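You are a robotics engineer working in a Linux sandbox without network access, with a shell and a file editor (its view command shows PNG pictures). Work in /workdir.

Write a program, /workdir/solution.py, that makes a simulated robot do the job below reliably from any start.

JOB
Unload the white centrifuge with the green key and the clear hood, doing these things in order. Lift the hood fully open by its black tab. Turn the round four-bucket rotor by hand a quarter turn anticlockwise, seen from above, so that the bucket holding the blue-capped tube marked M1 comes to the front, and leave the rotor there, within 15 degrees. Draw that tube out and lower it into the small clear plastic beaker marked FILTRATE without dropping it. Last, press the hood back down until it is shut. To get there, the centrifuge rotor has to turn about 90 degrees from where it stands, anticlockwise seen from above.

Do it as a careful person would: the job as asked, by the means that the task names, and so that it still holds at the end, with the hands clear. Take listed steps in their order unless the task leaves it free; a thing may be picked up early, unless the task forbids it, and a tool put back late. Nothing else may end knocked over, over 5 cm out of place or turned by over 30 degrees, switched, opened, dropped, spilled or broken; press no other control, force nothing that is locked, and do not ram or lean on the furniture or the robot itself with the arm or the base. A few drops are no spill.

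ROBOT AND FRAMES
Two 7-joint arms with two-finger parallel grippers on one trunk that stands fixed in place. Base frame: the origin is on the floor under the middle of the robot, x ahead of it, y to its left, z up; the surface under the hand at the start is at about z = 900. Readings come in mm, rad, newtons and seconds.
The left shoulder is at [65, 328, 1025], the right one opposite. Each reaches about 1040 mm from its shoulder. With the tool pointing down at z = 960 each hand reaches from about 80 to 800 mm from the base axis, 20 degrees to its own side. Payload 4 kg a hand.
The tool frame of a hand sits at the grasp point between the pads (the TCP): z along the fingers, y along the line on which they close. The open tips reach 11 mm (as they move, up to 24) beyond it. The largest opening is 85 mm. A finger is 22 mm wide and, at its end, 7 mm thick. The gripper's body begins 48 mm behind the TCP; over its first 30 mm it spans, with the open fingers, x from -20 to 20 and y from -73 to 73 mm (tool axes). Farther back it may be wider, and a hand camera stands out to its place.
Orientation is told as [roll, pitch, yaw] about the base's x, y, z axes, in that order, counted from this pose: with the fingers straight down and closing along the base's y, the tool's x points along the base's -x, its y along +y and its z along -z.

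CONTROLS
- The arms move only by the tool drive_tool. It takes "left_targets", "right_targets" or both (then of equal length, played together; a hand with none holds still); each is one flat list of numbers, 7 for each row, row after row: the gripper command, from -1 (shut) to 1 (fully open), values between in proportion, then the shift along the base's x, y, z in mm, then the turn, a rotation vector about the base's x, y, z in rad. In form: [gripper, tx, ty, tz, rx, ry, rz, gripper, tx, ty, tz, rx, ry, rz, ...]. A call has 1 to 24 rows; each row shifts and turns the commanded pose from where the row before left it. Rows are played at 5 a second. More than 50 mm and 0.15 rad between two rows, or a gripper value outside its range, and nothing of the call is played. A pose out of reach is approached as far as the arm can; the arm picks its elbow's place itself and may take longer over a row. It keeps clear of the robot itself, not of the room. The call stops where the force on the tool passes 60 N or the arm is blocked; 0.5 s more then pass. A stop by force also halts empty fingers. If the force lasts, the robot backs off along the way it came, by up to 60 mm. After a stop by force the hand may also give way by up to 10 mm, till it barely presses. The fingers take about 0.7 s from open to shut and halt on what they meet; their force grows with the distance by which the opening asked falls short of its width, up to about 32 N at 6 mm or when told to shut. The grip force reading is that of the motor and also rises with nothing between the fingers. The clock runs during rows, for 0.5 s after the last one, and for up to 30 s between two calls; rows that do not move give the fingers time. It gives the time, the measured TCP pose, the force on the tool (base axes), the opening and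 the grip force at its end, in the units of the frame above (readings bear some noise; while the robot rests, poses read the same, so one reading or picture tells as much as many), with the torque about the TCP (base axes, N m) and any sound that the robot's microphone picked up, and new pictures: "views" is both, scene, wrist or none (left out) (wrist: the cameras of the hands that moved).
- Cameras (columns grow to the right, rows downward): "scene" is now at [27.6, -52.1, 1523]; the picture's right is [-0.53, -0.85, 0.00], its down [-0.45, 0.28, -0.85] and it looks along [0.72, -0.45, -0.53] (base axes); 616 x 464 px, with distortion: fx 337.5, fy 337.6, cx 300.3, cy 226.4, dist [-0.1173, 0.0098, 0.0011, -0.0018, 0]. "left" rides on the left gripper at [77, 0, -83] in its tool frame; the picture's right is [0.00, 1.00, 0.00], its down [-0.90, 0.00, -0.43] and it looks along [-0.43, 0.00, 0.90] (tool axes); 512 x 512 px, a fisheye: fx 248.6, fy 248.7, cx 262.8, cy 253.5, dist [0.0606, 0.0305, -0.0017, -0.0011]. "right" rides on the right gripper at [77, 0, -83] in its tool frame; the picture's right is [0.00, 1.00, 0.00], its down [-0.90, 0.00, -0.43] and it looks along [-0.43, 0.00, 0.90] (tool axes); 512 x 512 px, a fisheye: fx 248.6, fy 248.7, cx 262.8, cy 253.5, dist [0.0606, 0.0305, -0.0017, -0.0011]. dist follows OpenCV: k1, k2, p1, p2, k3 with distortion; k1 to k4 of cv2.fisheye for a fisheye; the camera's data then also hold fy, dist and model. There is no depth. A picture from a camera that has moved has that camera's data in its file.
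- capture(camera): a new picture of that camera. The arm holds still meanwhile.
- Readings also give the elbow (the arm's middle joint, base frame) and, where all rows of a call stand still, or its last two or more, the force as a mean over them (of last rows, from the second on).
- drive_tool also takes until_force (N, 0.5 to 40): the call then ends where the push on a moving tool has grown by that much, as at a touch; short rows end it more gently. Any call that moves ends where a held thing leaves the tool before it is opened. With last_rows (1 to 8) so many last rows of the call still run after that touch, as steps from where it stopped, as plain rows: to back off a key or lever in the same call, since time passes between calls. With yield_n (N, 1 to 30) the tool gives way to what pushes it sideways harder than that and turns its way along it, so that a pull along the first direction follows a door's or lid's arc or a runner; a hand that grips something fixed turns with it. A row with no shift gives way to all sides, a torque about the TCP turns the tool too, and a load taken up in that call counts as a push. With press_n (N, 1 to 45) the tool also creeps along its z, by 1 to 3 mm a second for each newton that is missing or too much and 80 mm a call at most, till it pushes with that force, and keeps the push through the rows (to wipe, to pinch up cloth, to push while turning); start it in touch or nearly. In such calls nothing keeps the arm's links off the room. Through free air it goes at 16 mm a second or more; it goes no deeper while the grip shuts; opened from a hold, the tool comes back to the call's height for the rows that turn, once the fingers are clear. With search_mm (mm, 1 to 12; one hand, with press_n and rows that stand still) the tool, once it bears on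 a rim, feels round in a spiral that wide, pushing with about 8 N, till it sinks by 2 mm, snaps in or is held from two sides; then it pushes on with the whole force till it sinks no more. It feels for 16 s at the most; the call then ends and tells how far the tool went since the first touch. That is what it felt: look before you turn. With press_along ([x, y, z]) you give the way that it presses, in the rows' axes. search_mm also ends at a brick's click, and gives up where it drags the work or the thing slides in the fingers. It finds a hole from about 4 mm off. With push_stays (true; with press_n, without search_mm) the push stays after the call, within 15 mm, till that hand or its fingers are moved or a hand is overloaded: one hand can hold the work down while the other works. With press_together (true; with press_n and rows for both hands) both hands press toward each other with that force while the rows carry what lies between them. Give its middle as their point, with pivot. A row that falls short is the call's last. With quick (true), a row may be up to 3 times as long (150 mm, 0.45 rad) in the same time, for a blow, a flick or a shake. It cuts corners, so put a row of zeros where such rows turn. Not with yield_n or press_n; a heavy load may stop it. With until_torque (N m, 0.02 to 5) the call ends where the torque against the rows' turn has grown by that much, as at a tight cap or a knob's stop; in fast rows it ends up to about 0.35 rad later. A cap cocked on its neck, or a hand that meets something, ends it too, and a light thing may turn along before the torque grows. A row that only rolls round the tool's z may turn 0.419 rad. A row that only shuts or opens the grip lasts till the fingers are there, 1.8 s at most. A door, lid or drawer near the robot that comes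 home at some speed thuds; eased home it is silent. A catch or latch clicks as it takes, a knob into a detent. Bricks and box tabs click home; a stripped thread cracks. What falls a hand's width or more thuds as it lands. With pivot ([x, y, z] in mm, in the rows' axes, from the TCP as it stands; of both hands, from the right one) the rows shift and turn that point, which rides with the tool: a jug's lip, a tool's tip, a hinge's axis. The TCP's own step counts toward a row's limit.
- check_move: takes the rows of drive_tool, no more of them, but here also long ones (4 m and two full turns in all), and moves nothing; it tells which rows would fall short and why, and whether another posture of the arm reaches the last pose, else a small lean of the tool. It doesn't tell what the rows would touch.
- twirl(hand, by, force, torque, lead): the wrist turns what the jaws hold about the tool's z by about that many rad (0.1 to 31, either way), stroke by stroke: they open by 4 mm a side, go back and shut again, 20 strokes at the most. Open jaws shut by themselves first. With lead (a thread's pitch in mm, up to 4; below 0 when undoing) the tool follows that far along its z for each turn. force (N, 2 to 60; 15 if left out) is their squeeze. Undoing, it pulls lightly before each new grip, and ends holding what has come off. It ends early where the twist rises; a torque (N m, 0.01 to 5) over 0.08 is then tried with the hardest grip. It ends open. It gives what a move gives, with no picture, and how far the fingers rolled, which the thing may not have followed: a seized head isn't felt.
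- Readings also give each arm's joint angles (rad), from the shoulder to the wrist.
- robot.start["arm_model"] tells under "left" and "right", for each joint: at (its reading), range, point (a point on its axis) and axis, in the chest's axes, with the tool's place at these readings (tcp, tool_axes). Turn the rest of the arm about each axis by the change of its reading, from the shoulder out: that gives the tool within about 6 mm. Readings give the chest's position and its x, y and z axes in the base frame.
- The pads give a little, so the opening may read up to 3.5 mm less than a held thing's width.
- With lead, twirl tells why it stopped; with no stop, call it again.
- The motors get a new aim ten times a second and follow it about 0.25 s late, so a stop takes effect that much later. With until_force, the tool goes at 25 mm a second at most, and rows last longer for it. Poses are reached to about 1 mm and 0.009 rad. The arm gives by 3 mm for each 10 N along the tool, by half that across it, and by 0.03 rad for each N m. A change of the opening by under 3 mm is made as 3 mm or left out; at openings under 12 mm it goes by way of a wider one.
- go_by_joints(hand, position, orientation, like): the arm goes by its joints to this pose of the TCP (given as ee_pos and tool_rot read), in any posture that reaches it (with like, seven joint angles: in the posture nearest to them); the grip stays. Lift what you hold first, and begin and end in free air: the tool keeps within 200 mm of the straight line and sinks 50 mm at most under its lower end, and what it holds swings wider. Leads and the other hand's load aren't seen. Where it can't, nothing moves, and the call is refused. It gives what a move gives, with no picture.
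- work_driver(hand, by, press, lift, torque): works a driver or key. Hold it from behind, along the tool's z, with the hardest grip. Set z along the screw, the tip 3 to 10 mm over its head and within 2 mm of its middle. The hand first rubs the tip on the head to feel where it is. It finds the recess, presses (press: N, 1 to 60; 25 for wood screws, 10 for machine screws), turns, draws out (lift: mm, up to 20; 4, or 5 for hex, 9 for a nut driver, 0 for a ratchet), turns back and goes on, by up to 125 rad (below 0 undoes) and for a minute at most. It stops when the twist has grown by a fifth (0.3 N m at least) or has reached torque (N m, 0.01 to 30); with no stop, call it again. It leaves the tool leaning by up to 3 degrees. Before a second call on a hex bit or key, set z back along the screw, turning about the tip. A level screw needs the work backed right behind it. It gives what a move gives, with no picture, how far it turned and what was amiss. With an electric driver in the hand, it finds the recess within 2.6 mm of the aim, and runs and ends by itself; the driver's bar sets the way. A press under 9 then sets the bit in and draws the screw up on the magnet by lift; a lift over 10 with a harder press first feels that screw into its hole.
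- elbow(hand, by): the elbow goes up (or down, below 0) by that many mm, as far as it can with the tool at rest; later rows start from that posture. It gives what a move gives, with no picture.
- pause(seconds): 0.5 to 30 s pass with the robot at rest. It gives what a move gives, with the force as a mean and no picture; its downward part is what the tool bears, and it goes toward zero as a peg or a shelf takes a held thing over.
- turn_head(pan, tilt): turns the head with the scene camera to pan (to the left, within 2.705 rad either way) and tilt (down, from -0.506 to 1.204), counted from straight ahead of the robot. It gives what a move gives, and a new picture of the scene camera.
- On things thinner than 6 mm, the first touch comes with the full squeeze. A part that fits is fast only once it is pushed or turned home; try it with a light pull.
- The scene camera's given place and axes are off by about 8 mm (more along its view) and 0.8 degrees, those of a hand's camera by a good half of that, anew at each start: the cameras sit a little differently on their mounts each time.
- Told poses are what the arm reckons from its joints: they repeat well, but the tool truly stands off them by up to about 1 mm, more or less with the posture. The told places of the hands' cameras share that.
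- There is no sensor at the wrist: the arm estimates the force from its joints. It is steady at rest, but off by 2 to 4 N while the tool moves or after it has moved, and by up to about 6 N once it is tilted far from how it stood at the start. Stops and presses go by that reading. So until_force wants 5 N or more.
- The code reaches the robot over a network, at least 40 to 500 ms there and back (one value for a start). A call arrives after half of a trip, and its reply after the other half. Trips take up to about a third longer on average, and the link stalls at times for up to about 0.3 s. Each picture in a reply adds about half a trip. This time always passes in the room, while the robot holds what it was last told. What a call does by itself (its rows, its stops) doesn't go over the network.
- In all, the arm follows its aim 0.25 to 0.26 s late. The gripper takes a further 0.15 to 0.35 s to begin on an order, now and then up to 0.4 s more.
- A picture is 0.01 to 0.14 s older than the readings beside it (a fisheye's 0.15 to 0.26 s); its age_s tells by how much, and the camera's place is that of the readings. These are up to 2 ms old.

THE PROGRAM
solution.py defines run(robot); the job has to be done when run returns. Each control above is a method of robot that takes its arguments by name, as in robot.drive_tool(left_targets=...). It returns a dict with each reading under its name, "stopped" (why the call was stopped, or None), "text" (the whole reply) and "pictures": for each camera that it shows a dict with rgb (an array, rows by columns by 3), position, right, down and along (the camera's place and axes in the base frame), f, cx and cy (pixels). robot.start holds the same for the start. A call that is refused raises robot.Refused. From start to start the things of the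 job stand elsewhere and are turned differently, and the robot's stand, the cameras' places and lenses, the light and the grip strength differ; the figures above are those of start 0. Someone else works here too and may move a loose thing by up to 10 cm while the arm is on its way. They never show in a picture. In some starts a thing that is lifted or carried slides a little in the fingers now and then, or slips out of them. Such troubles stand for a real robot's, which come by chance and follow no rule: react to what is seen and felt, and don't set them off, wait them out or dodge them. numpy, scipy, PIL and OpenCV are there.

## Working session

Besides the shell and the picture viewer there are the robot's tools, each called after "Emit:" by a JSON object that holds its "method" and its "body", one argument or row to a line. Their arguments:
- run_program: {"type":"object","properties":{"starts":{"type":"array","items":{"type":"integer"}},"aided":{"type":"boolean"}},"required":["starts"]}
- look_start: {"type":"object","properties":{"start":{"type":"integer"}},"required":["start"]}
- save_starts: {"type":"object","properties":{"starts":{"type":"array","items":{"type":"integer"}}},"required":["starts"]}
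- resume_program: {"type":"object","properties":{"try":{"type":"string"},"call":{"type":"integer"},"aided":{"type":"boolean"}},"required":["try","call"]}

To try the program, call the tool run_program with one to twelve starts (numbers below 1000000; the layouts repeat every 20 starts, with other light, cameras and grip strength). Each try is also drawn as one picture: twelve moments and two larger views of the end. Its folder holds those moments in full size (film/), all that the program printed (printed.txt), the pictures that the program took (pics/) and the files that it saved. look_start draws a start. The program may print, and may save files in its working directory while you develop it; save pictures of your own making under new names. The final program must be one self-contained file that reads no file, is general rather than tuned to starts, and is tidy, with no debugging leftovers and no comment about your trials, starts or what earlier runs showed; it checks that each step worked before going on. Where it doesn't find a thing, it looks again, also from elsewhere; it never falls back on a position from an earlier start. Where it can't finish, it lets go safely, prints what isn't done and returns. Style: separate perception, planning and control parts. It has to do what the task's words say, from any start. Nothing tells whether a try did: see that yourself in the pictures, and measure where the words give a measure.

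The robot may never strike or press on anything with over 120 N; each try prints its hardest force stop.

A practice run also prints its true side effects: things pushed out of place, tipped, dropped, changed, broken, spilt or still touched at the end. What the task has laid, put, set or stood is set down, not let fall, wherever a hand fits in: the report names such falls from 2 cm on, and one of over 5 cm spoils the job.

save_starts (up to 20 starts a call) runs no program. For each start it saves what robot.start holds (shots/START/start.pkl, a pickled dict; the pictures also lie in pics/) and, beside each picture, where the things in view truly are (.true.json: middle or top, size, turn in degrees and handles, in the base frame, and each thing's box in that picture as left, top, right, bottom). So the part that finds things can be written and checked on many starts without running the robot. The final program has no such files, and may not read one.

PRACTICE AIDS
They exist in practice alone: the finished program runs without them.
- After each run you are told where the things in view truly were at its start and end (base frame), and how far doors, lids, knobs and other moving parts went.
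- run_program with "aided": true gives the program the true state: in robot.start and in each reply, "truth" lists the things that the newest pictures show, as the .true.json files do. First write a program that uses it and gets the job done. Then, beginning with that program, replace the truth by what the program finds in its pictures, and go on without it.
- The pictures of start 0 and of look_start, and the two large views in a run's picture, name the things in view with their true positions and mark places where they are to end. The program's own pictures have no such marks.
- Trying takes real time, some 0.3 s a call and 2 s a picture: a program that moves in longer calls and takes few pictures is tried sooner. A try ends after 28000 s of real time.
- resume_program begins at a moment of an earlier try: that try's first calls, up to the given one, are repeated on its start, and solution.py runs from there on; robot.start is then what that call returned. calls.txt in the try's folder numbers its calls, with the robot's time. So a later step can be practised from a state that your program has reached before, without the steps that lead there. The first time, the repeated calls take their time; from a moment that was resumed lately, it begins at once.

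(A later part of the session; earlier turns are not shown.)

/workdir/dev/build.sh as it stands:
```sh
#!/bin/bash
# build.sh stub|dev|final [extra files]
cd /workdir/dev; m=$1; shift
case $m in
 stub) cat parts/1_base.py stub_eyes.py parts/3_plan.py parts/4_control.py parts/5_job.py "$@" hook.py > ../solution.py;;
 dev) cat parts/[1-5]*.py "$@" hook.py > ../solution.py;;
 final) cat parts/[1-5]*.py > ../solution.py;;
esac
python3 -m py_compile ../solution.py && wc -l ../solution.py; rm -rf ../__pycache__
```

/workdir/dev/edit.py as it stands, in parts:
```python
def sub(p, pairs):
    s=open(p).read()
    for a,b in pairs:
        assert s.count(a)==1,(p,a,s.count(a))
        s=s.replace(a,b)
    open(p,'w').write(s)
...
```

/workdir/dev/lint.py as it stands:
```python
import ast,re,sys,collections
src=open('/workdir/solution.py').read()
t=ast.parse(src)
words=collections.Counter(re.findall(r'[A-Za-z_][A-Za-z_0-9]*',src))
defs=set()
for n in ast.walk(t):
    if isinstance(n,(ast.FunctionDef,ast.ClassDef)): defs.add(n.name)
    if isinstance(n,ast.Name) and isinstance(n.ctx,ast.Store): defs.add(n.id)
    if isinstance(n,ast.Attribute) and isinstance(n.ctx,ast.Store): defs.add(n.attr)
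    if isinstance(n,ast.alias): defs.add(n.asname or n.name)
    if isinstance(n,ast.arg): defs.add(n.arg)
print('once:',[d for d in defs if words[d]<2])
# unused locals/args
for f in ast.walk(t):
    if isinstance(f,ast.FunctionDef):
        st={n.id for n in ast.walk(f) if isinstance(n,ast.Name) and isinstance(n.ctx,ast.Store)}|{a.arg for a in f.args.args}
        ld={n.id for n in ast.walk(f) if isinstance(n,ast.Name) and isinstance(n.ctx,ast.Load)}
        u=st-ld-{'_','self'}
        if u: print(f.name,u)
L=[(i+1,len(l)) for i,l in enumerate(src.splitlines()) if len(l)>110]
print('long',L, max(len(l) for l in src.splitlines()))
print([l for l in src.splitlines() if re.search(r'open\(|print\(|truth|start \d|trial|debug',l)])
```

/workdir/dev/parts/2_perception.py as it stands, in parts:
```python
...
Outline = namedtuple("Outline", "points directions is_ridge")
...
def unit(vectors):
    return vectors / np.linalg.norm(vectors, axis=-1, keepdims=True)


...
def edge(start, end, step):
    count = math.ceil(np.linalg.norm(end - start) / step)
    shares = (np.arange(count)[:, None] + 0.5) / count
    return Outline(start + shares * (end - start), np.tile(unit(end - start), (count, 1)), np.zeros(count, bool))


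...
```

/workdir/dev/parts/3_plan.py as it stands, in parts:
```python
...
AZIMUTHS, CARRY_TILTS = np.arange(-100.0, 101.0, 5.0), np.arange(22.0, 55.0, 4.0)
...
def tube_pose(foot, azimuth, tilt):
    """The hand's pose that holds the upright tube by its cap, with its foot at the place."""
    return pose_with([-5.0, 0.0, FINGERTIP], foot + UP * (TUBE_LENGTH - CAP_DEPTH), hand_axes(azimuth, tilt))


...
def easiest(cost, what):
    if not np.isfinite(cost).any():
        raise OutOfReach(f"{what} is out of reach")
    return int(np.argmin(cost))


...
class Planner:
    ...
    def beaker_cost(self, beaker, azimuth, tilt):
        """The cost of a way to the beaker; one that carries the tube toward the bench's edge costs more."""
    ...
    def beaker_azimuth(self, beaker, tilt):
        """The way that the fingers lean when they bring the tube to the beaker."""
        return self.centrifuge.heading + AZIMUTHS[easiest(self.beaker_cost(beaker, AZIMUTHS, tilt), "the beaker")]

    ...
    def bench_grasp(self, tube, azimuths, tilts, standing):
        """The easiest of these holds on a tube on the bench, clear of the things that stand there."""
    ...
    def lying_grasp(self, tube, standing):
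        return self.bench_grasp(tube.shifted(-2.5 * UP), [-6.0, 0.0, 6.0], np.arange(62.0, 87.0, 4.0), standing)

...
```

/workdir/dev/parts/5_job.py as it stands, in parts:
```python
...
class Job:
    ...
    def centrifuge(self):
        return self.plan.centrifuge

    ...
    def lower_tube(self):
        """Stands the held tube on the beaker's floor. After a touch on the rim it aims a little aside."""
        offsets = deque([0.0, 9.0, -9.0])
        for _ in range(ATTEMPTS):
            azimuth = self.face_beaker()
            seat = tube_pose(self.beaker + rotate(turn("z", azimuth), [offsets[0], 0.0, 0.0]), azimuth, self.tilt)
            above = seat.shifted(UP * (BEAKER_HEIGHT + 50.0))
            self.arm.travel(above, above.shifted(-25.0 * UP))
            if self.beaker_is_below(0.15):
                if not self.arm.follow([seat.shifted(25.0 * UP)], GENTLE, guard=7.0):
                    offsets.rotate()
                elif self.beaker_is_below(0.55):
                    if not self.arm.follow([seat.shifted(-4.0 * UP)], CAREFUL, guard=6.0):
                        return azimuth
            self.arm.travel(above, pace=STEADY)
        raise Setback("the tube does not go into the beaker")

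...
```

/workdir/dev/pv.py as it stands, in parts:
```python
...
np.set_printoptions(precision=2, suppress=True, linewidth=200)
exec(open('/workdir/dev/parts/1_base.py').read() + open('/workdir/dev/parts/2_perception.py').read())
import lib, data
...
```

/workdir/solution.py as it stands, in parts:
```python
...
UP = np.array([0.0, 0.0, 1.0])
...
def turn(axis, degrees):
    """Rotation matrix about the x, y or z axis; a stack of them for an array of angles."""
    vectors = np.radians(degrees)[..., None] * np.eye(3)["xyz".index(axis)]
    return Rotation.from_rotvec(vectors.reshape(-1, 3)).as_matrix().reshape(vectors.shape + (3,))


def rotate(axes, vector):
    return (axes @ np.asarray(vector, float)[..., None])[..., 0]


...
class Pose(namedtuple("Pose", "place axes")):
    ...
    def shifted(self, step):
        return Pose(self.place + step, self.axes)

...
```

```bash
cd /workdir/dev; python3 - <<'E'
from edit import sub
sub('parts/2_perception.py',[("""    return Outline(start + shares * (end - start), np.tile(unit(end - start), (count, 1)), np.zeros(count, bool))""","""    directions = np.tile(unit(end - start), (count, 1))
    return Outline(start + shares * (end - start), directions, np.zeros(count, bool))""")])
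sub('parts/3_plan.py',[("""        return self.centrifuge.heading + AZIMUTHS[easiest(self.beaker_cost(beaker, AZIMUTHS, tilt), "the beaker")]""","""        best = easiest(self.beaker_cost(beaker, AZIMUTHS, tilt), "the beaker")
        return self.centrifuge.heading + AZIMUTHS[best]"""),
("""        return self.bench_grasp(tube.shifted(-2.5 * UP), [-6.0, 0.0, 6.0], np.arange(62.0, 87.0, 4.0), standing)""","""        tilts = np.arange(62.0, 87.0, 4.0)
        return self.bench_grasp(tube.shifted(-2.5 * UP), [-6.0, 0.0, 6.0], tilts, standing)""")])
sub('parts/5_job.py',[("""            seat = tube_pose(self.beaker + rotate(turn("z", azimuth), [offsets[0], 0.0, 0.0]), azimuth, self.tilt)""","""            foot = self.beaker + rotate(turn("z", azimuth), [offsets[0], 0.0, 0.0])
            seat = tube_pose(foot, azimuth, self.tilt)""")])
E
./build.sh final; python3 lint.py; tail -c 300 parts/2_perception.py | cat -A | tail -4; tail -c 200 parts/3_plan.py | cat -A | tail -3;  tail -c 200 parts/4_control.py | cat -A | tail -3; grep -n -B3 '^# ====' ../solution.py | head -60; cp ../solution.py ../tmp/final_v1.py
```

```text
1399 ../solution.py
once: ['run']
long [] 110
['                print(f"Setback: {setback}.")', '            print(f"Stopped: {trouble}. Not done: {\', \'.join(name for name, _ in steps[index:])}.")', '    print("Done.")']
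    def look(self, camera):$
        return self.view(camera, self.robot.capture(camera=camera)["pictures"][camera])$
$
$
    def standing_grasp(self, foot, tilts, standing):$
        return self.bench_grasp(upright_frame(foot, self.centrifuge.heading), AZIMUTHS, tilts, standing)$
$
        self.follow([self.aim.backed(20.0, 15.0), self.aim.backed(90.0, 35.0)], STEADY)$
$
$
13-from scipy import ndimage, optimize
14-from scipy.spatial.transform import Rotation
15-
16:# =====================================================================================
17-# Sizes and geometry
18:# =====================================================================================
--
123-    return rotate(turn("z", angle), [BUCKET_ORBIT, 0.0, height])
124-
125-
126:# =====================================================================================
127-# Perception
128:# =====================================================================================
--
521-        return self.view(camera, self.robot.capture(camera=camera)["pictures"][camera])
522-
523-
524:# =====================================================================================
525-# Planning
526:# =====================================================================================
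--
816-    def standing_grasp(self, foot, tilts, standing):
817-        return self.bench_grasp(upright_frame(foot, self.centrifuge.heading), AZIMUTHS, tilts, standing)
818-
819:# =====================================================================================
820-# Control
821:# =====================================================================================
--
955-        self.follow([self.aim.backed(20.0, 15.0), self.aim.backed(90.0, 35.0)], STEADY)
956-
957-
958:# =====================================================================================
959-# The job
960:# =====================================================================================
```

```bash
cd /workdir/dev; echo >> parts/3_plan.py; ./build.sh final; cp ../solution.py ../tmp/final_v1.py
```

```text
1400 ../solution.py
```

Emit:
{"method": "run_program", "body": {
  "starts": [101,103,106,107,110,112,114,116,119,108]
}}

```text
start 101: the program ran to its end; ended at 264 s after 131 calls; force stops 0; side effects: none; picture: runs/022_start101/film.png
truly, at the start (base frame, mm): centrifuge lid middle [737.0, 568.0, 1047.0], turned to -0.0 degrees (shut 0.0, open 88.0); centrifuge rotor middle [739.0, 569.0, 996.0], turned to -0.0 degrees (shut 0.0, open 360.0); centrifuge tube middle [705.0, 603.0, 1031.0], turned 135.0 degrees; plastic beaker middle [711.0, 89.0, 935.0], turned -133.0 degrees; centrifuge tube middle [445.0, 460.0, 941.0], turned -51.0 degrees; centrifuge tube middle [412.0, 493.0, 941.0], turned -41.0 degrees; centrifuge tube middle [380.0, 525.0, 941.0], turned -43.0 degrees; tube rack middle [396.0, 509.0, 915.0], turned -45.0 degrees; centrifuge start key middle [680.0, 425.0, 963.0], slid to -0.0 (shut 0.0, open 3.0); water bath start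 key middle [384.0, 695.0, 959.0], slid to -0.0 (shut 0.0, open 3.0); water bath temp dial middle [327.0, 737.0, 961.0], turned to 0.0 degrees (shut 0.0, open 180.0)
truly, at the end (base frame, mm): centrifuge lid middle [737.0, 567.0, 1047.0], turned to -0.0 degrees (shut 0.0, open 88.0); centrifuge rotor middle [739.0, 569.0, 996.0], turned to 89.8 degrees (shut 0.0, open 360.0); centrifuge tube middle [711.0, 92.0, 941.0], turned 169.0 degrees; plastic beaker middle [711.0, 90.0, 935.0], turned -133.0 degrees; centrifuge start key middle [679.0, 425.0, 963.0], slid to -0.0 (shut 0.0, open 3.0); centrifuge tube middle [445.0, 460.0, 941.0], turned -51.0 degrees; centrifuge tube middle [412.0, 493.0, 941.0], turned -41.0 degrees; centrifuge middle [714.0, 544.0, 968.0], turned -45.0 degrees; centrifuge tube middle [380.0, 525.0, 941.0], turned -43.0 degrees; tube rack middle [396.0, 509.0, 915.0], turned -45.0 degrees; mud bench third unit top drawer middle [680.0, 256.0, 768.0], slid to 0.0 (shut 0.0, open 400.0)
truly, parts that move: centrifuge lid turns from 0 (shut) to 88 (open) degrees: -0 at the start, -0 to 86.8 on the way, -0 at the end; centrifuge rotor turns from 0 (shut) to 360 (open) degrees: -0 at the start, -1.3 to 90.1 on the way, 89.8 at the end; centrifuge start key slides from 0 (shut) to 3 (open) mm: -0 at the start, -0 to -0 on the way, -0 at the end; water bath start key slides from 0 (shut) to 3 (open) mm: -0 at the start, -0 to -0 on the way, -0 at the end; water bath temp dial turns from 0 (shut) to 180 (open) degrees: 0 at the start, 0 to 0 on the way, 0 at the end; mud bench third unit top drawer slides from 0 (shut) to 400 (open) mm: 0 at the start, 0 to 0 on the way, 0 at the end; filter vent valve turns from 0 (shut) to 90 (open) degrees: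 90 at the start, 90 to 90 on the way, 90 at the end; water bath hood turns from 0 (shut) to 88 (open) degrees: -0 at the start, -0 to -0 on the way, -0 at the end
Done.

start 103: the program ran to its end; ended at 280 s after 122 calls; force stops 0; side effects: none; picture: runs/022_start103/film.png
truly, at the start (base frame, mm): centrifuge lid middle [525.0, 709.0, 1047.0], turned to -0.0 degrees (shut 0.0, open 88.0); centrifuge rotor middle [527.0, 711.0, 996.0], turned to -0.0 degrees (shut 0.0, open 360.0); centrifuge tube middle [493.0, 745.0, 1031.0], turned 135.0 degrees; plastic beaker middle [577.0, 255.0, 935.0], turned -144.0 degrees; centrifuge start key middle [468.0, 567.0, 963.0], slid to -0.0 (shut 0.0, open 3.0); centrifuge tube middle [233.0, 602.0, 941.0], turned -51.0 degrees; mud bench third unit top drawer middle [468.0, 398.0, 768.0], slid to 0.0 (shut 0.0, open 400.0); centrifuge tube middle [200.0, 634.0, 941.0], turned -41.0 degrees; centrifuge middle [502.0, 686.0, 968.0], turned -45.0 degrees; tube rack middle [184.0, 651.0, 915.0], turned -45.0 degrees; centrifuge tube middle [168.0, 667.0, 941.0], turned -43.0 degrees
truly, at the end (base frame, mm): centrifuge lid middle [525.0, 709.0, 1047.0], turned to -0.0 degrees (shut 0.0, open 88.0); centrifuge rotor middle [527.0, 711.0, 996.0], turned to 90.8 degrees (shut 0.0, open 360.0); centrifuge tube middle [576.0, 254.0, 941.0], turned -135.0 degrees; plastic beaker middle [576.0, 254.0, 935.0], turned -143.0 degrees; centrifuge start key middle [468.0, 567.0, 963.0], slid to -0.0 (shut 0.0, open 3.0); centrifuge tube middle [233.0, 602.0, 941.0], turned -51.0 degrees; centrifuge tube middle [200.0, 634.0, 941.0], turned -41.0 degrees; centrifuge tube middle [168.0, 667.0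, 941.0], turned -43.0 degrees; centrifuge middle [502.0, 686.0, 968.0], turned -45.0 degrees; tube rack middle [184.0, 651.0, 915.0], turned -45.0 degrees; mud bench third unit top drawer middle [468.0, 398.0, 768.0], slid to 0.0 (shut 0.0, open 400.0)
truly, parts that move: centrifuge lid turns from 0 (shut) to 88 (open) degrees: -0 at the start, -0 to 86.5 on the way, -0 at the end; centrifuge rotor turns from 0 (shut) to 360 (open) degrees: -0 at the start, -0 to 90.8 on the way, 90.8 at the end; centrifuge start key slides from 0 (shut) to 3 (open) mm: -0 at the start, -0 to -0 on the way, -0 at the end; mud bench third unit top drawer slides from 0 (shut) to 400 (open) mm: 0 at the start, 0 to 0 on the way, 0 at the end; water bath start key slides from 0 (shut) to 3 (open) mm: -0 at the start, -0 to -0 on the way, -0 at the end; filter vent valve turns from 0 (shut) to 90 (open) degrees: 90 at the start, 90 to 90 on the way, 90 at the end; water bath temp dial turns from 0 (shut) to 180 (open) degrees: 0 at the start, 0 to 0 on the way, 0 at the end; water bath hood turns from 0 (shut) to 88 (open) degrees: -0 at the start, -0 to -0 on the way, -0 at the end
Done.

start 106: the program ran to its end; ended at 256 s after 122 calls; force stops 0; side effects: none; picture: runs/022_start106/film.png
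truly, at the start (base frame, mm): centrifuge lid middle [709.0, -525.0, 1047.0], turned to -0.0 degrees (shut 0.0, open 88.0); centrifuge rotor middle [711.0, -527.0, 996.0], turned to -0.0 degrees (shut 0.0, open 360.0); centrifuge tube middle [745.0, -493.0, 1031.0], turned 45.0 degrees; plastic beaker middle [288.0, -477.0, 935.0], turned -103.0 degrees; centrifuge start key middle [567.0, -468.0, 963.0], slid to -0.0 (shut 0.0, open 3.0); centrifuge tube middle [602.0, -233.0, 941.0], turned -141.0 degrees; centrifuge tube middle [634.0, -200.0, 941.0], turned -131.0 degrees; tube rack middle [651.0, -184.0, 915.0], turned -135.0 degrees; mud bench third unit top drawer middle [398.0, -468.0, 768.0], slid to 0.0 (shut 0.0, open 400.0); centrifuge tube middle [667.0, -168.0, 941.0], turned -133.0 degrees; centrifuge middle [686.0, -502.0, 968.0], turned -135.0 degrees
truly, at the end (base frame, mm): centrifuge lid middle [709.0, -525.0, 1047.0], turned to -0.0 degrees (shut 0.0, open 88.0); centrifuge rotor middle [711.0, -527.0, 996.0], turned to 89.6 degrees (shut 0.0, open 360.0); centrifuge tube middle [287.0, -473.0, 941.0], turned 85.0 degrees; plastic beaker middle [288.0, -476.0, 935.0], turned -102.0 degrees; centrifuge start key middle [567.0, -468.0, 963.0], slid to -0.0 (shut 0.0, open 3.0); centrifuge tube middle [602.0, -233.0, 941.0], turned -141.0 degrees; centrifuge tube middle [634.0, -200.0, 941.0], turned -131.0 degrees; centrifuge middle [686.0, -502.0, 968.0], turned -135.0 degrees; centrifuge tube middle [667.0, -168.0, 941.0], turned -133.0 degrees; tube rack middle [651.0, -184.0, 915.0], turned -135.0 degrees; water bath start key middle [836.0, -171.0, 959.0], slid to -0.0 (shut 0.0, open 3.0); mud bench third unit top drawer middle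 [398.0, -468.0, 768.0], slid to 0.0 (shut 0.0, open 400.0)
truly, parts that move: centrifuge lid turns from 0 (shut) to 88 (open) degrees: -0 at the start, -0 to 86.5 on the way, -0 at the end; centrifuge rotor turns from 0 (shut) to 360 (open) degrees: -0 at the start, -0 to 89.6 on the way, 89.6 at the end; centrifuge start key slides from 0 (shut) to 3 (open) mm: -0 at the start, -0 to -0 on the way, -0 at the end; mud bench third unit top drawer slides from 0 (shut) to 400 (open) mm: 0 at the start, 0 to 0 on the way, 0 at the end; water bath start key slides from 0 (shut) to 3 (open) mm: -0 at the start, -0 to -0 on the way, -0 at the end; filter vent valve turns from 0 (shut) to 90 (open) degrees: 90 at the start, 90 to 90 on the way, 90 at the end; water bath temp dial turns from 0 (shut) to 180 (open) degrees: 0 at the start, 0 to 0 on the way, 0 at the end; water bath hood turns from 0 (shut) to 88 (open) degrees: -0 at the start, -0 to -0 on the way, -0 at the end
Done.

start 107: the program ran to its end; ended at 264 s after 122 calls; force stops 0; side effects: none; picture: runs/022_start107/film.png
truly, at the start (base frame, mm): centrifuge lid middle [873.0, 230.0, 1047.0], turned to -0.0 degrees (shut 0.0, open 88.0); centrifuge rotor middle [875.0, 230.0, 996.0], turned to -0.0 degrees (shut 0.0, open 360.0); centrifuge tube middle [875.0, 278.0, 1031.0], turned 90.0 degrees; plastic beaker middle [583.0, -145.0, 935.0], turned -158.0 degrees; centrifuge tube middle [590.0, 361.0, 941.0], turned -96.0 degrees; centrifuge tube middle [590.0, 407.0, 941.0], turned -86.0 degrees; centrifuge tube middle [590.0, 453.0, 941.0], turned -88.0 degrees; tube rack middle [590.0, 430.0, 915.0], turned -90.0 degrees; filter pump switch middle [761.0,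 -270.0, 965.0], turned to 0.0 degrees (shut 0.0, open 90.0); centrifuge start key middle [732.0, 170.0, 963.0], slid to -0.0 (shut 0.0, open 3.0); water bath start key middle [712.0, 570.0, 959.0], slid to -0.0 (shut 0.0, open 3.0)
truly, at the end (base frame, mm): centrifuge lid middle [873.0, 230.0, 1047.0], turned to -0.0 degrees (shut 0.0, open 88.0); centrifuge rotor middle [875.0, 230.0, 996.0], turned to 87.9 degrees (shut 0.0, open 360.0); centrifuge tube middle [583.0, -146.0, 941.0], turned 170.0 degrees; plastic beaker middle [583.0, -145.0, 935.0], turned -159.0 degrees; centrifuge start key middle [731.0, 170.0, 963.0], slid to -0.0 (shut 0.0, open 3.0); centrifuge tube middle [590.0, 361.0, 941.0], turned -96.0 degrees; centrifuge tube middle [590.0, 407.0, 941.0], turned -86.0 degrees; centrifuge middle [840.0, 230.0, 968.0], turned -90.0 degrees; centrifuge tube middle [590.0, 453.0, 941.0], turned -88.0 degrees; tube rack middle [590.0, 430.0, 915.0], turned -90.0 degrees; water bath start key middle [712.0, 570.0, 959.0], slid to -0.0 (shut 0.0, open 3.0); mud bench third unit top drawer middle [612.0, 50.0, 768.0], slid to 0.0 (shut 0.0, open 400.0)
truly, parts that move: centrifuge lid turns from 0 (shut) to 88 (open) degrees: -0 at the start, -0 to 86.5 on the way, -0 at the end; centrifuge rotor turns from 0 (shut) to 360 (open) degrees: -0 at the start, -0.3 to 87.9 on the way, 87.9 at the end; filter pump switch turns from 0 (shut) to 90 (open) degrees: 0 at the start, 0 to 0 on the way, 0 at the end; centrifuge start key slides from 0 (shut) to 3 (open) mm: -0 at the start, -0 to -0 on the way, -0 at the end; water bath start key slides from 0 (shut) to 3 (open) mm: -0 at the start, -0 to -0 on the way, -0 at the end; water bath temp dial turns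 from 0 (shut) to 180 (open) degrees: 0 at the start, 0 to 0 on the way, 0 at the end; mud bench third unit top drawer slides from 0 (shut) to 400 (open) mm: 0 at the start, 0 to 0 on the way, 0 at the end; filter vent valve turns from 0 (shut) to 90 (open) degrees: 90 at the start, 90 to 90 on the way, 90 at the end
Done.

start 110: the program ran to its end; ended at 277 s after 124 calls; force stops 0; side effects: none; picture: runs/022_start110/film.png
truly, at the start (base frame, mm): centrifuge lid middle [709.0, -525.0, 1047.0], turned to -0.0 degrees (shut 0.0, open 88.0); centrifuge rotor middle [711.0, -527.0, 996.0], turned to -0.0 degrees (shut 0.0, open 360.0); centrifuge tube middle [745.0, -493.0, 1031.0], turned 45.0 degrees; plastic beaker middle [228.0, -474.0, 935.0], turned -12.0 degrees; centrifuge start key middle [567.0, -468.0, 963.0], slid to -0.0 (shut 0.0, open 3.0); centrifuge tube middle [602.0, -233.0, 941.0], turned -141.0 degrees; centrifuge tube middle [634.0, -200.0, 941.0], turned -131.0 degrees; tube rack middle [651.0, -184.0, 915.0], turned -135.0 degrees; mud bench third unit top drawer middle [398.0, -468.0, 768.0], slid to 0.0 (shut 0.0, open 400.0); centrifuge tube middle [667.0, -168.0, 941.0], turned -133.0 degrees; centrifuge middle [686.0, -502.0, 968.0], turned -135.0 degrees
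truly, at the end (base frame, mm): centrifuge lid middle [709.0, -525.0, 1047.0], turned to -0.0 degrees (shut 0.0, open 88.0); centrifuge rotor middle [711.0, -527.0, 996.0], turned to 91.6 degrees (shut 0.0, open 360.0); centrifuge tube middle [228.0, -475.0, 941.0], turned -168.0 degrees; plastic beaker middle [228.0, -474.0, 935.0], turned -12.0 degrees; centrifuge start key middle [567.0, -468.0, 963.0], slid to -0.0 (shut 0.0, open 3.0); centrifuge tube middle [602.0, -233.0, 941.0], turned -141.0 degrees; centrifuge tube middle [634.0, -200.0, 941.0], turned -131.0 degrees; centrifuge middle [686.0, -502.0, 968.0], turned -135.0 degrees; centrifuge tube middle [667.0, -168.0, 941.0], turned -133.0 degrees; tube rack middle [651.0, -184.0, 915.0], turned -135.0 degrees; water bath start key middle [836.0, -171.0, 959.0], slid to -0.0 (shut 0.0, open 3.0); mud bench third unit top drawer middle [398.0, -468.0, 768.0], slid to 0.0 (shut 0.0, open 400.0)
truly, parts that move: centrifuge lid turns from 0 (shut) to 88 (open) degrees: -0 at the start, -0 to 86.6 on the way, -0 at the end; centrifuge rotor turns from 0 (shut) to 360 (open) degrees: -0 at the start, -0 to 91.6 on the way, 91.6 at the end; centrifuge start key slides from 0 (shut) to 3 (open) mm: -0 at the start, -0 to -0 on the way, -0 at the end; mud bench third unit top drawer slides from 0 (shut) to 400 (open) mm: 0 at the start, 0 to 0 on the way, 0 at the end; water bath start key slides from 0 (shut) to 3 (open) mm: -0 at the start, -0 to -0 on the way, -0 at the end; water bath temp dial turns from 0 (shut) to 180 (open) degrees: 0 at the start, 0 to 0 on the way, 0 at the end; water bath hood turns from 0 (shut) to 88 (open) degrees: -0 at the start, -0 to -0 on the way, -0 at the end; filter pump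 switch turns from 0 (shut) to 90 (open) degrees: 0 at the start, 0 to 0 on the way, 0 at the end
Done.

start 112: the program ran to its end; ended at 281 s after 120 calls; force stops 0; side effects: none; picture: runs/022_start112/film.png
truly, at the start (base frame, mm): centrifuge lid middle [873.0, 130.0, 1047.0], turned to -0.0 degrees (shut 0.0, open 88.0); centrifuge rotor middle [875.0, 130.0, 996.0], turned to -0.0 degrees (shut 0.0, open 360.0); centrifuge tube middle [875.0, 178.0, 1031.0], turned 90.0 degrees; plastic beaker middle [486.0, -170.0, 935.0], turned -85.0 degrees; centrifuge tube middle [590.0, 353.0, 941.0], turned -88.0 degrees; centrifuge tube middle [590.0, 307.0, 941.0], turned -86.0 degrees; centrifuge tube middle [590.0, 261.0, 941.0], turned -96.0 degrees; tube rack middle [590.0, 330.0, 915.0], turned -90.0 degrees; water bath start key middle [712.0, 470.0, 959.0], slid to -0.0 (shut 0.0, open 3.0); water bath temp dial middle [702.0, 540.0, 961.0], turned to 0.0 degrees (shut 0.0, open 180.0); filter pump switch middle [761.0, -370.0, 965.0], turned to 0.0 degrees (shut 0.0, open 90.0); microfibre cloth middle [552.0, 649.0, 901.0], its own corners [[411.0, 819.0, 866.0], [412.0, 496.0, 862.0], [706.0, 487.0, 903.0], [710.0, 805.0, 905.0]], 96% lying open
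truly, at the end (base frame, mm): centrifuge lid middle [872.0, 130.0, 1047.0], turned to -0.0 degrees (shut 0.0, open 88.0); centrifuge rotor middle [875.0, 130.0, 996.0], turned to 89.1 degrees (shut 0.0, open 360.0); centrifuge tube middle [486.0, -170.0, 941.0], turned 107.0 degrees; plastic beaker middle [486.0, -170.0, 935.0], turned -85.0 degrees; centrifuge start key middle [731.0, 70.0, 963.0], slid to -0.0 (shut 0.0, open 3.0); centrifuge tube middle [590.0, 261.0, 941.0], turned -96.0 degrees; centrifuge tube middle [590.0, 307.0, 941.0], turned -86.0 degrees; centrifuge middle [840.0, 130.0, 968.0], turned -90.0 degrees; centrifuge tube middle [590.0, 353.0, 941.0], turned -88.0 degrees; tube rack middle [590.0, 330.0, 915.0], turned -90.0 degrees; water bath start key middle [712.0, 470.0, 959.0], slid to -0.0 (shut 0.0, open 3.0); mud bench third unit top drawer middle [612.0, -50.0, 768.0], slid to 0.0 (shut 0.0, open 400.0)
truly, parts that move: centrifuge lid turns from 0 (shut) to 88 (open) degrees: -0 at the start, -0 to 86.7 on the way, -0 at the end; centrifuge rotor turns from 0 (shut) to 360 (open) degrees: -0 at the start, -0.2 to 89.5 on the way, 89.1 at the end; water bath start key slides from 0 (shut) to 3 (open) mm: -0 at the start, -0 to -0 on the way, -0 at the end; water bath temp dial turns from 0 (shut) to 180 (open) degrees: 0 at the start, 0 to 0 on the way, 0 at the end; filter pump switch turns from 0 (shut) to 90 (open) degrees: 0 at the start, 0 to 0 on the way, 0 at the end; centrifuge start key slides from 0 (shut) to 3 (open) mm: -0 at the start, -0 to -0 on the way, -0 at the end; mud bench third unit top drawer slides from 0 (shut) to 400 (open) mm: 0 at the start, 0 to 0 on the way, 0 at the end; water bath hood turns from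 0 (shut) to 88 (open) degrees: -0 at the start, -0 to -0 on the way, -0 at the end
Done.

start 114: the program ran to its end; ended at 296 s after 146 calls; force stops 0; side effects: none; picture: runs/022_start114/film.png
truly, at the start (base frame, mm): centrifuge lid middle [923.0, 130.0, 1047.0], turned to -0.0 degrees (shut 0.0, open 88.0); centrifuge rotor middle [925.0, 130.0, 996.0], turned to -0.0 degrees (shut 0.0, open 360.0); centrifuge tube middle [925.0, 178.0, 1031.0], turned 90.0 degrees; plastic beaker middle [522.0, -47.0, 935.0], turned 37.0 degrees; centrifuge tube middle [640.0, 353.0, 941.0], turned -88.0 degrees; centrifuge tube middle [640.0, 307.0, 941.0], turned -86.0 degrees; centrifuge tube middle [640.0, 261.0, 941.0], turned -96.0 degrees; tube rack middle [640.0, 330.0, 915.0], turned -90.0 degrees; water bath start key middle [762.0, 470.0, 959.0], slid to -0.0 (shut 0.0, open 3.0)
truly, at the end (base frame, mm): centrifuge lid middle [923.0, 130.0, 1047.0], turned to -0.0 degrees (shut 0.0, open 88.0); centrifuge rotor middle [925.0, 130.0, 996.0], turned to 87.5 degrees (shut 0.0, open 360.0); centrifuge tube middle [520.0, -47.0, 941.0], turned 94.0 degrees; plastic beaker middle [521.0, -46.0, 935.0], turned 38.0 degrees; centrifuge start key middle [781.0, 70.0, 963.0], slid to -0.0 (shut 0.0, open 3.0); centrifuge tube middle [640.0, 261.0, 941.0], turned -96.0 degrees; centrifuge tube middle [640.0, 307.0, 941.0], turned -86.0 degrees; centrifuge middle [890.0, 130.0, 968.0], turned -90.0 degrees; centrifuge tube middle [640.0, 353.0, 941.0], turned -88.0 degrees; tube rack middle [640.0, 330.0, 915.0], turned -90.0 degrees; water bath start key middle [762.0, 470.0, 959.0], slid to -0.0 (shut 0.0, open 3.0); mud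 bench third unit top drawer middle [662.0, -50.0, 768.0], slid to 0.0 (shut 0.0, open 400.0)
truly, parts that move: centrifuge lid turns from 0 (shut) to 88 (open) degrees: -0 at the start, -0 to 86.2 on the way, -0 at the end; centrifuge rotor turns from 0 (shut) to 360 (open) degrees: -0 at the start, -1.1 to 90.7 on the way, 87.5 at the end; water bath start key slides from 0 (shut) to 3 (open) mm: -0 at the start, -0 to -0 on the way, -0 at the end; centrifuge start key slides from 0 (shut) to 3 (open) mm: -0 at the start, -0 to -0 on the way, -0 at the end; mud bench third unit top drawer slides from 0 (shut) to 400 (open) mm: 0 at the start, 0 to 0 on the way, 0 at the end; filter vent valve turns from 0 (shut) to 90 (open) degrees: 90 at the start, 90 to 90 on the way, 90 at the end; water bath temp dial turns from 0 (shut) to 180 (open) degrees: 0 at the start, 0 to 0 on the way, 0 at the end; water bath hood turns from 0 (shut) to 88 (open) degrees: -0 at the start, -0 to -0 on the way, -0 at the end
Done.

start 116: the program ran to its end; ended at 274 s after 138 calls; force stops 0; side effects: none; picture: runs/022_start116/film.png
truly, at the start (base frame, mm): centrifuge lid middle [709.0, -525.0, 1047.0], turned to -0.0 degrees (shut 0.0, open 88.0); centrifuge rotor middle [711.0, -527.0, 996.0], turned to -0.0 degrees (shut 0.0, open 360.0); centrifuge tube middle [745.0, -493.0, 1031.0], turned 45.0 degrees; plastic beaker middle [332.0, -386.0, 935.0], turned 152.0 degrees; centrifuge start key middle [567.0, -468.0, 963.0], slid to -0.0 (shut 0.0, open 3.0); centrifuge tube middle [602.0, -233.0, 941.0], turned -141.0 degrees; centrifuge tube middle [634.0, -200.0, 941.0], turned -131.0 degrees; tube rack middle [651.0, -184.0, 915.0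], turned -135.0 degrees; mud bench third unit top drawer middle [398.0, -468.0, 768.0], slid to 0.0 (shut 0.0, open 400.0); centrifuge tube middle [667.0, -168.0, 941.0], turned -133.0 degrees; centrifuge middle [686.0, -502.0, 968.0], turned -135.0 degrees
truly, at the end (base frame, mm): centrifuge lid middle [709.0, -525.0, 1047.0], turned to -0.0 degrees (shut 0.0, open 88.0); centrifuge rotor middle [711.0, -527.0, 996.0], turned to 89.5 degrees (shut 0.0, open 360.0); centrifuge tube middle [333.0, -386.0, 941.0], turned -160.0 degrees; plastic beaker middle [332.0, -386.0, 935.0], turned 152.0 degrees; centrifuge start key middle [567.0, -468.0, 963.0], slid to -0.0 (shut 0.0, open 3.0); centrifuge tube middle [602.0, -233.0, 941.0], turned -141.0 degrees; centrifuge tube middle [634.0, -200.0, 941.0], turned -131.0 degrees; centrifuge middle [686.0, -502.0, 968.0], turned -135.0 degrees; centrifuge tube middle [667.0, -168.0, 941.0], turned -133.0 degrees; tube rack middle [651.0, -184.0, 915.0], turned -135.0 degrees; water bath start key middle [836.0, -171.0, 959.0], slid to -0.0 (shut 0.0, open 3.0); mud bench third unit top drawer middle [398.0, -468.0, 768.0], slid to 0.0 (shut 0.0, open 400.0)
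truly, parts that move: centrifuge lid turns from 0 (shut) to 88 (open) degrees: -0 at the start, -0 to 86.5 on the way, -0 at the end; centrifuge rotor turns from 0 (shut) to 360 (open) degrees: -0 at the start, -0 to 89.5 on the way, 89.5 at the end; centrifuge start key slides from 0 (shut) to 3 (open) mm: -0 at the start, -0 to -0 on the way, -0 at the end; mud bench third unit top drawer slides from 0 (shut) to 400 (open) mm: 0 at the start, 0 to 0 on the way, 0 at the end; water bath start key slides from 0 (shut) to 3 (open) mm: -0 at the start, -0 to -0 on the way, -0 at the end; water bath temp dial turns from 0 (shut) to 180 (open) degrees: 0 at the start, 0 to 0 on the way, 0 at the end; water bath hood turns from 0 (shut) to 88 (open) degrees: -0 at the start, -0 to -0 on the way, -0 at the end; filter vent valve turns from 0 (shut) to 90 (open) degrees: 90 at the start, 90 to 90 on the way, 90 at the end
Done.

start 119: the program ran to its end; ended at 296 s after 139 calls; force stops 0; side effects: none; picture: runs/022_start119/film.png
truly, at the start (base frame, mm): centrifuge lid middle [923.0, 80.0, 1047.0], turned to -0.0 degrees (shut 0.0, open 88.0); centrifuge rotor middle [925.0, 80.0, 996.0], turned to -0.0 degrees (shut 0.0, open 360.0); centrifuge tube middle [925.0, 128.0, 1031.0], turned 90.0 degrees; plastic beaker middle [671.0, 90.0, 935.0], turned 162.0 degrees; centrifuge tube middle [640.0, 303.0, 941.0], turned -88.0 degrees; centrifuge tube middle [640.0, 257.0, 941.0], turned -86.0 degrees; centrifuge tube middle [640.0, 211.0, 941.0], turned -96.0 degrees; tube rack middle [640.0, 280.0, 915.0], turned -90.0 degrees; microfibre cloth middle [602.0, 599.0, 901.0], its own corners [[461.0, 769.0, 866.0], [462.0, 446.0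, 862.0], [756.0, 437.0, 903.0], [760.0, 755.0, 905.0]], 96% lying open; water bath start key middle [762.0, 420.0, 959.0], slid to -0.0 (shut 0.0, open 3.0); water bath temp dial middle [752.0, 490.0, 961.0], turned to 0.0 degrees (shut 0.0, open 180.0)
truly, at the end (base frame, mm): centrifuge lid middle [923.0, 80.0, 1047.0], turned to -0.0 degrees (shut 0.0, open 88.0); centrifuge rotor middle [925.0, 80.0, 996.0], turned to 89.8 degrees (shut 0.0, open 360.0); centrifuge tube middle [671.0, 89.0, 941.0], turned -151.0 degrees; plastic beaker middle [671.0, 90.0, 935.0], turned 162.0 degrees; centrifuge start key middle [781.0, 20.0, 963.0], slid to -0.0 (shut 0.0, open 3.0); centrifuge tube middle [640.0, 211.0, 941.0], turned -96.0 degrees; centrifuge tube middle [640.0, 257.0, 941.0], turned -86.0 degrees; centrifuge middle [890.0, 80.0, 968.0], turned -90.0 degrees; centrifuge tube middle [640.0, 303.0, 941.0], turned -88.0 degrees; tube rack middle [640.0, 280.0, 915.0], turned -90.0 degrees; water bath start key middle [762.0, 420.0, 959.0], slid to -0.0 (shut 0.0, open 3.0); mud bench third unit top drawer middle [662.0, -100.0, 768.0], slid to 0.0 (shut 0.0, open 400.0)
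truly, parts that move: centrifuge lid turns from 0 (shut) to 88 (open) degrees: -0 at the start, -0 to 86.4 on the way, -0 at the end; centrifuge rotor turns from 0 (shut) to 360 (open) degrees: -0 at the start, -1 to 90 on the way, 89.8 at the end; water bath start key slides from 0 (shut) to 3 (open) mm: -0 at the start, -0 to -0 on the way, -0 at the end; water bath temp dial turns from 0 (shut) to 180 (open) degrees: 0 at the start, 0 to 0 on the way, 0 at the end; centrifuge start key slides from 0 (shut) to 3 (open) mm: -0 at the start, -0 to -0 on the way, -0 at the end; mud bench third unit top drawer slides from 0 (shut) to 400 (open) mm: 0 at the start, 0 to 0 on the way, 0 at the end; water bath hood turns from 0 (shut) to 88 (open) degrees: -0 at the start, -0 to -0 on the way, -0 at the end; mud bench third unit second drawer slides from 0 (shut) to 400 (open) mm: 0 at the start, 0 to 0 on the way, 0 at the end
Done.

start 108: the program ran to its end; ended at 260 s after 120 calls; force stops 0; side effects: none; picture: runs/022_start108/film.png
truly, at the start (base frame, mm): centrifuge lid middle [873.0, 230.0, 1047.0], turned to -0.0 degrees (shut 0.0, open 88.0); centrifuge rotor middle [875.0, 230.0, 996.0], turned to -0.0 degrees (shut 0.0, open 360.0); centrifuge tube middle [875.0, 278.0, 1031.0], turned 90.0 degrees; plastic beaker middle [502.0, 242.0, 935.0], turned 162.0 degrees; centrifuge tube middle [590.0, 361.0, 941.0], turned -96.0 degrees; centrifuge tube middle [590.0, 407.0, 941.0], turned -86.0 degrees; centrifuge tube middle [590.0, 453.0, 941.0], turned -88.0 degrees; tube rack middle [590.0, 430.0, 915.0], turned -90.0 degrees; filter pump switch middle [761.0, -270.0, 965.0], turned to 0.0 degrees (shut 0.0, open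 90.0); centrifuge start key middle [732.0, 170.0, 963.0], slid to -0.0 (shut 0.0, open 3.0); water bath start key middle [712.0, 570.0, 959.0], slid to -0.0 (shut 0.0, open 3.0)
truly, at the end (base frame, mm): centrifuge lid middle [871.0, 229.0, 1047.0], turned to -0.0 degrees (shut 0.0, open 88.0); centrifuge rotor middle [874.0, 229.0, 996.0], turned to 91.0 degrees (shut 0.0, open 360.0); centrifuge tube middle [504.0, 242.0, 941.0], turned 116.0 degrees; plastic beaker middle [502.0, 243.0, 935.0], turned 162.0 degrees; centrifuge start key middle [730.0, 170.0, 963.0], slid to -0.0 (shut 0.0, open 3.0); centrifuge tube middle [590.0, 361.0, 941.0], turned -96.0 degrees; centrifuge tube middle [590.0, 407.0, 941.0], turned -86.0 degrees; centrifuge middle [839.0, 229.0, 968.0], turned -91.0 degrees; centrifuge tube middle [590.0, 453.0, 941.0], turned -88.0 degrees; tube rack middle [590.0, 430.0, 915.0], turned -90.0 degrees; water bath start key middle [712.0, 570.0, 959.0], slid to -0.0 (shut 0.0, open 3.0); filter pump switch middle [761.0, -270.0, 965.0], turned to 0.0 degrees (shut 0.0, open 90.0); mud bench third unit top drawer middle [612.0, 50.0, 768.0], slid to 0.0 (shut 0.0, open 400.0)
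truly, parts that move: centrifuge lid turns from 0 (shut) to 88 (open) degrees: -0 at the start, -0 to 87.6 on the way, -0 at the end; centrifuge rotor turns from 0 (shut) to 360 (open) degrees: -0 at the start, -0 to 91 on the way, 91 at the end; filter pump switch turns from 0 (shut) to 90 (open) degrees: 0 at the start, 0 to 0 on the way, 0 at the end; centrifuge start key slides from 0 (shut) to 3 (open) mm: -0 at the start, -0 to -0 on the way, -0 at the end; water bath start key slides from 0 (shut) to 3 (open) mm: -0 at the start, -0 to -0 on the way, -0 at the end; mud bench third unit top drawer slides from 0 (shut) to 400 (open) mm: 0 at the start, 0 to 0 on the way, 0 at the end; water bath temp dial turns from 0 (shut) to 180 (open) degrees: 0 at the start, 0 to 0 on the way, 0 at the end; water bath hood turns from 0 (shut) to 88 (open) degrees: -0 at the start, -0 to -0 on the way, -0 at the end
Done.
```

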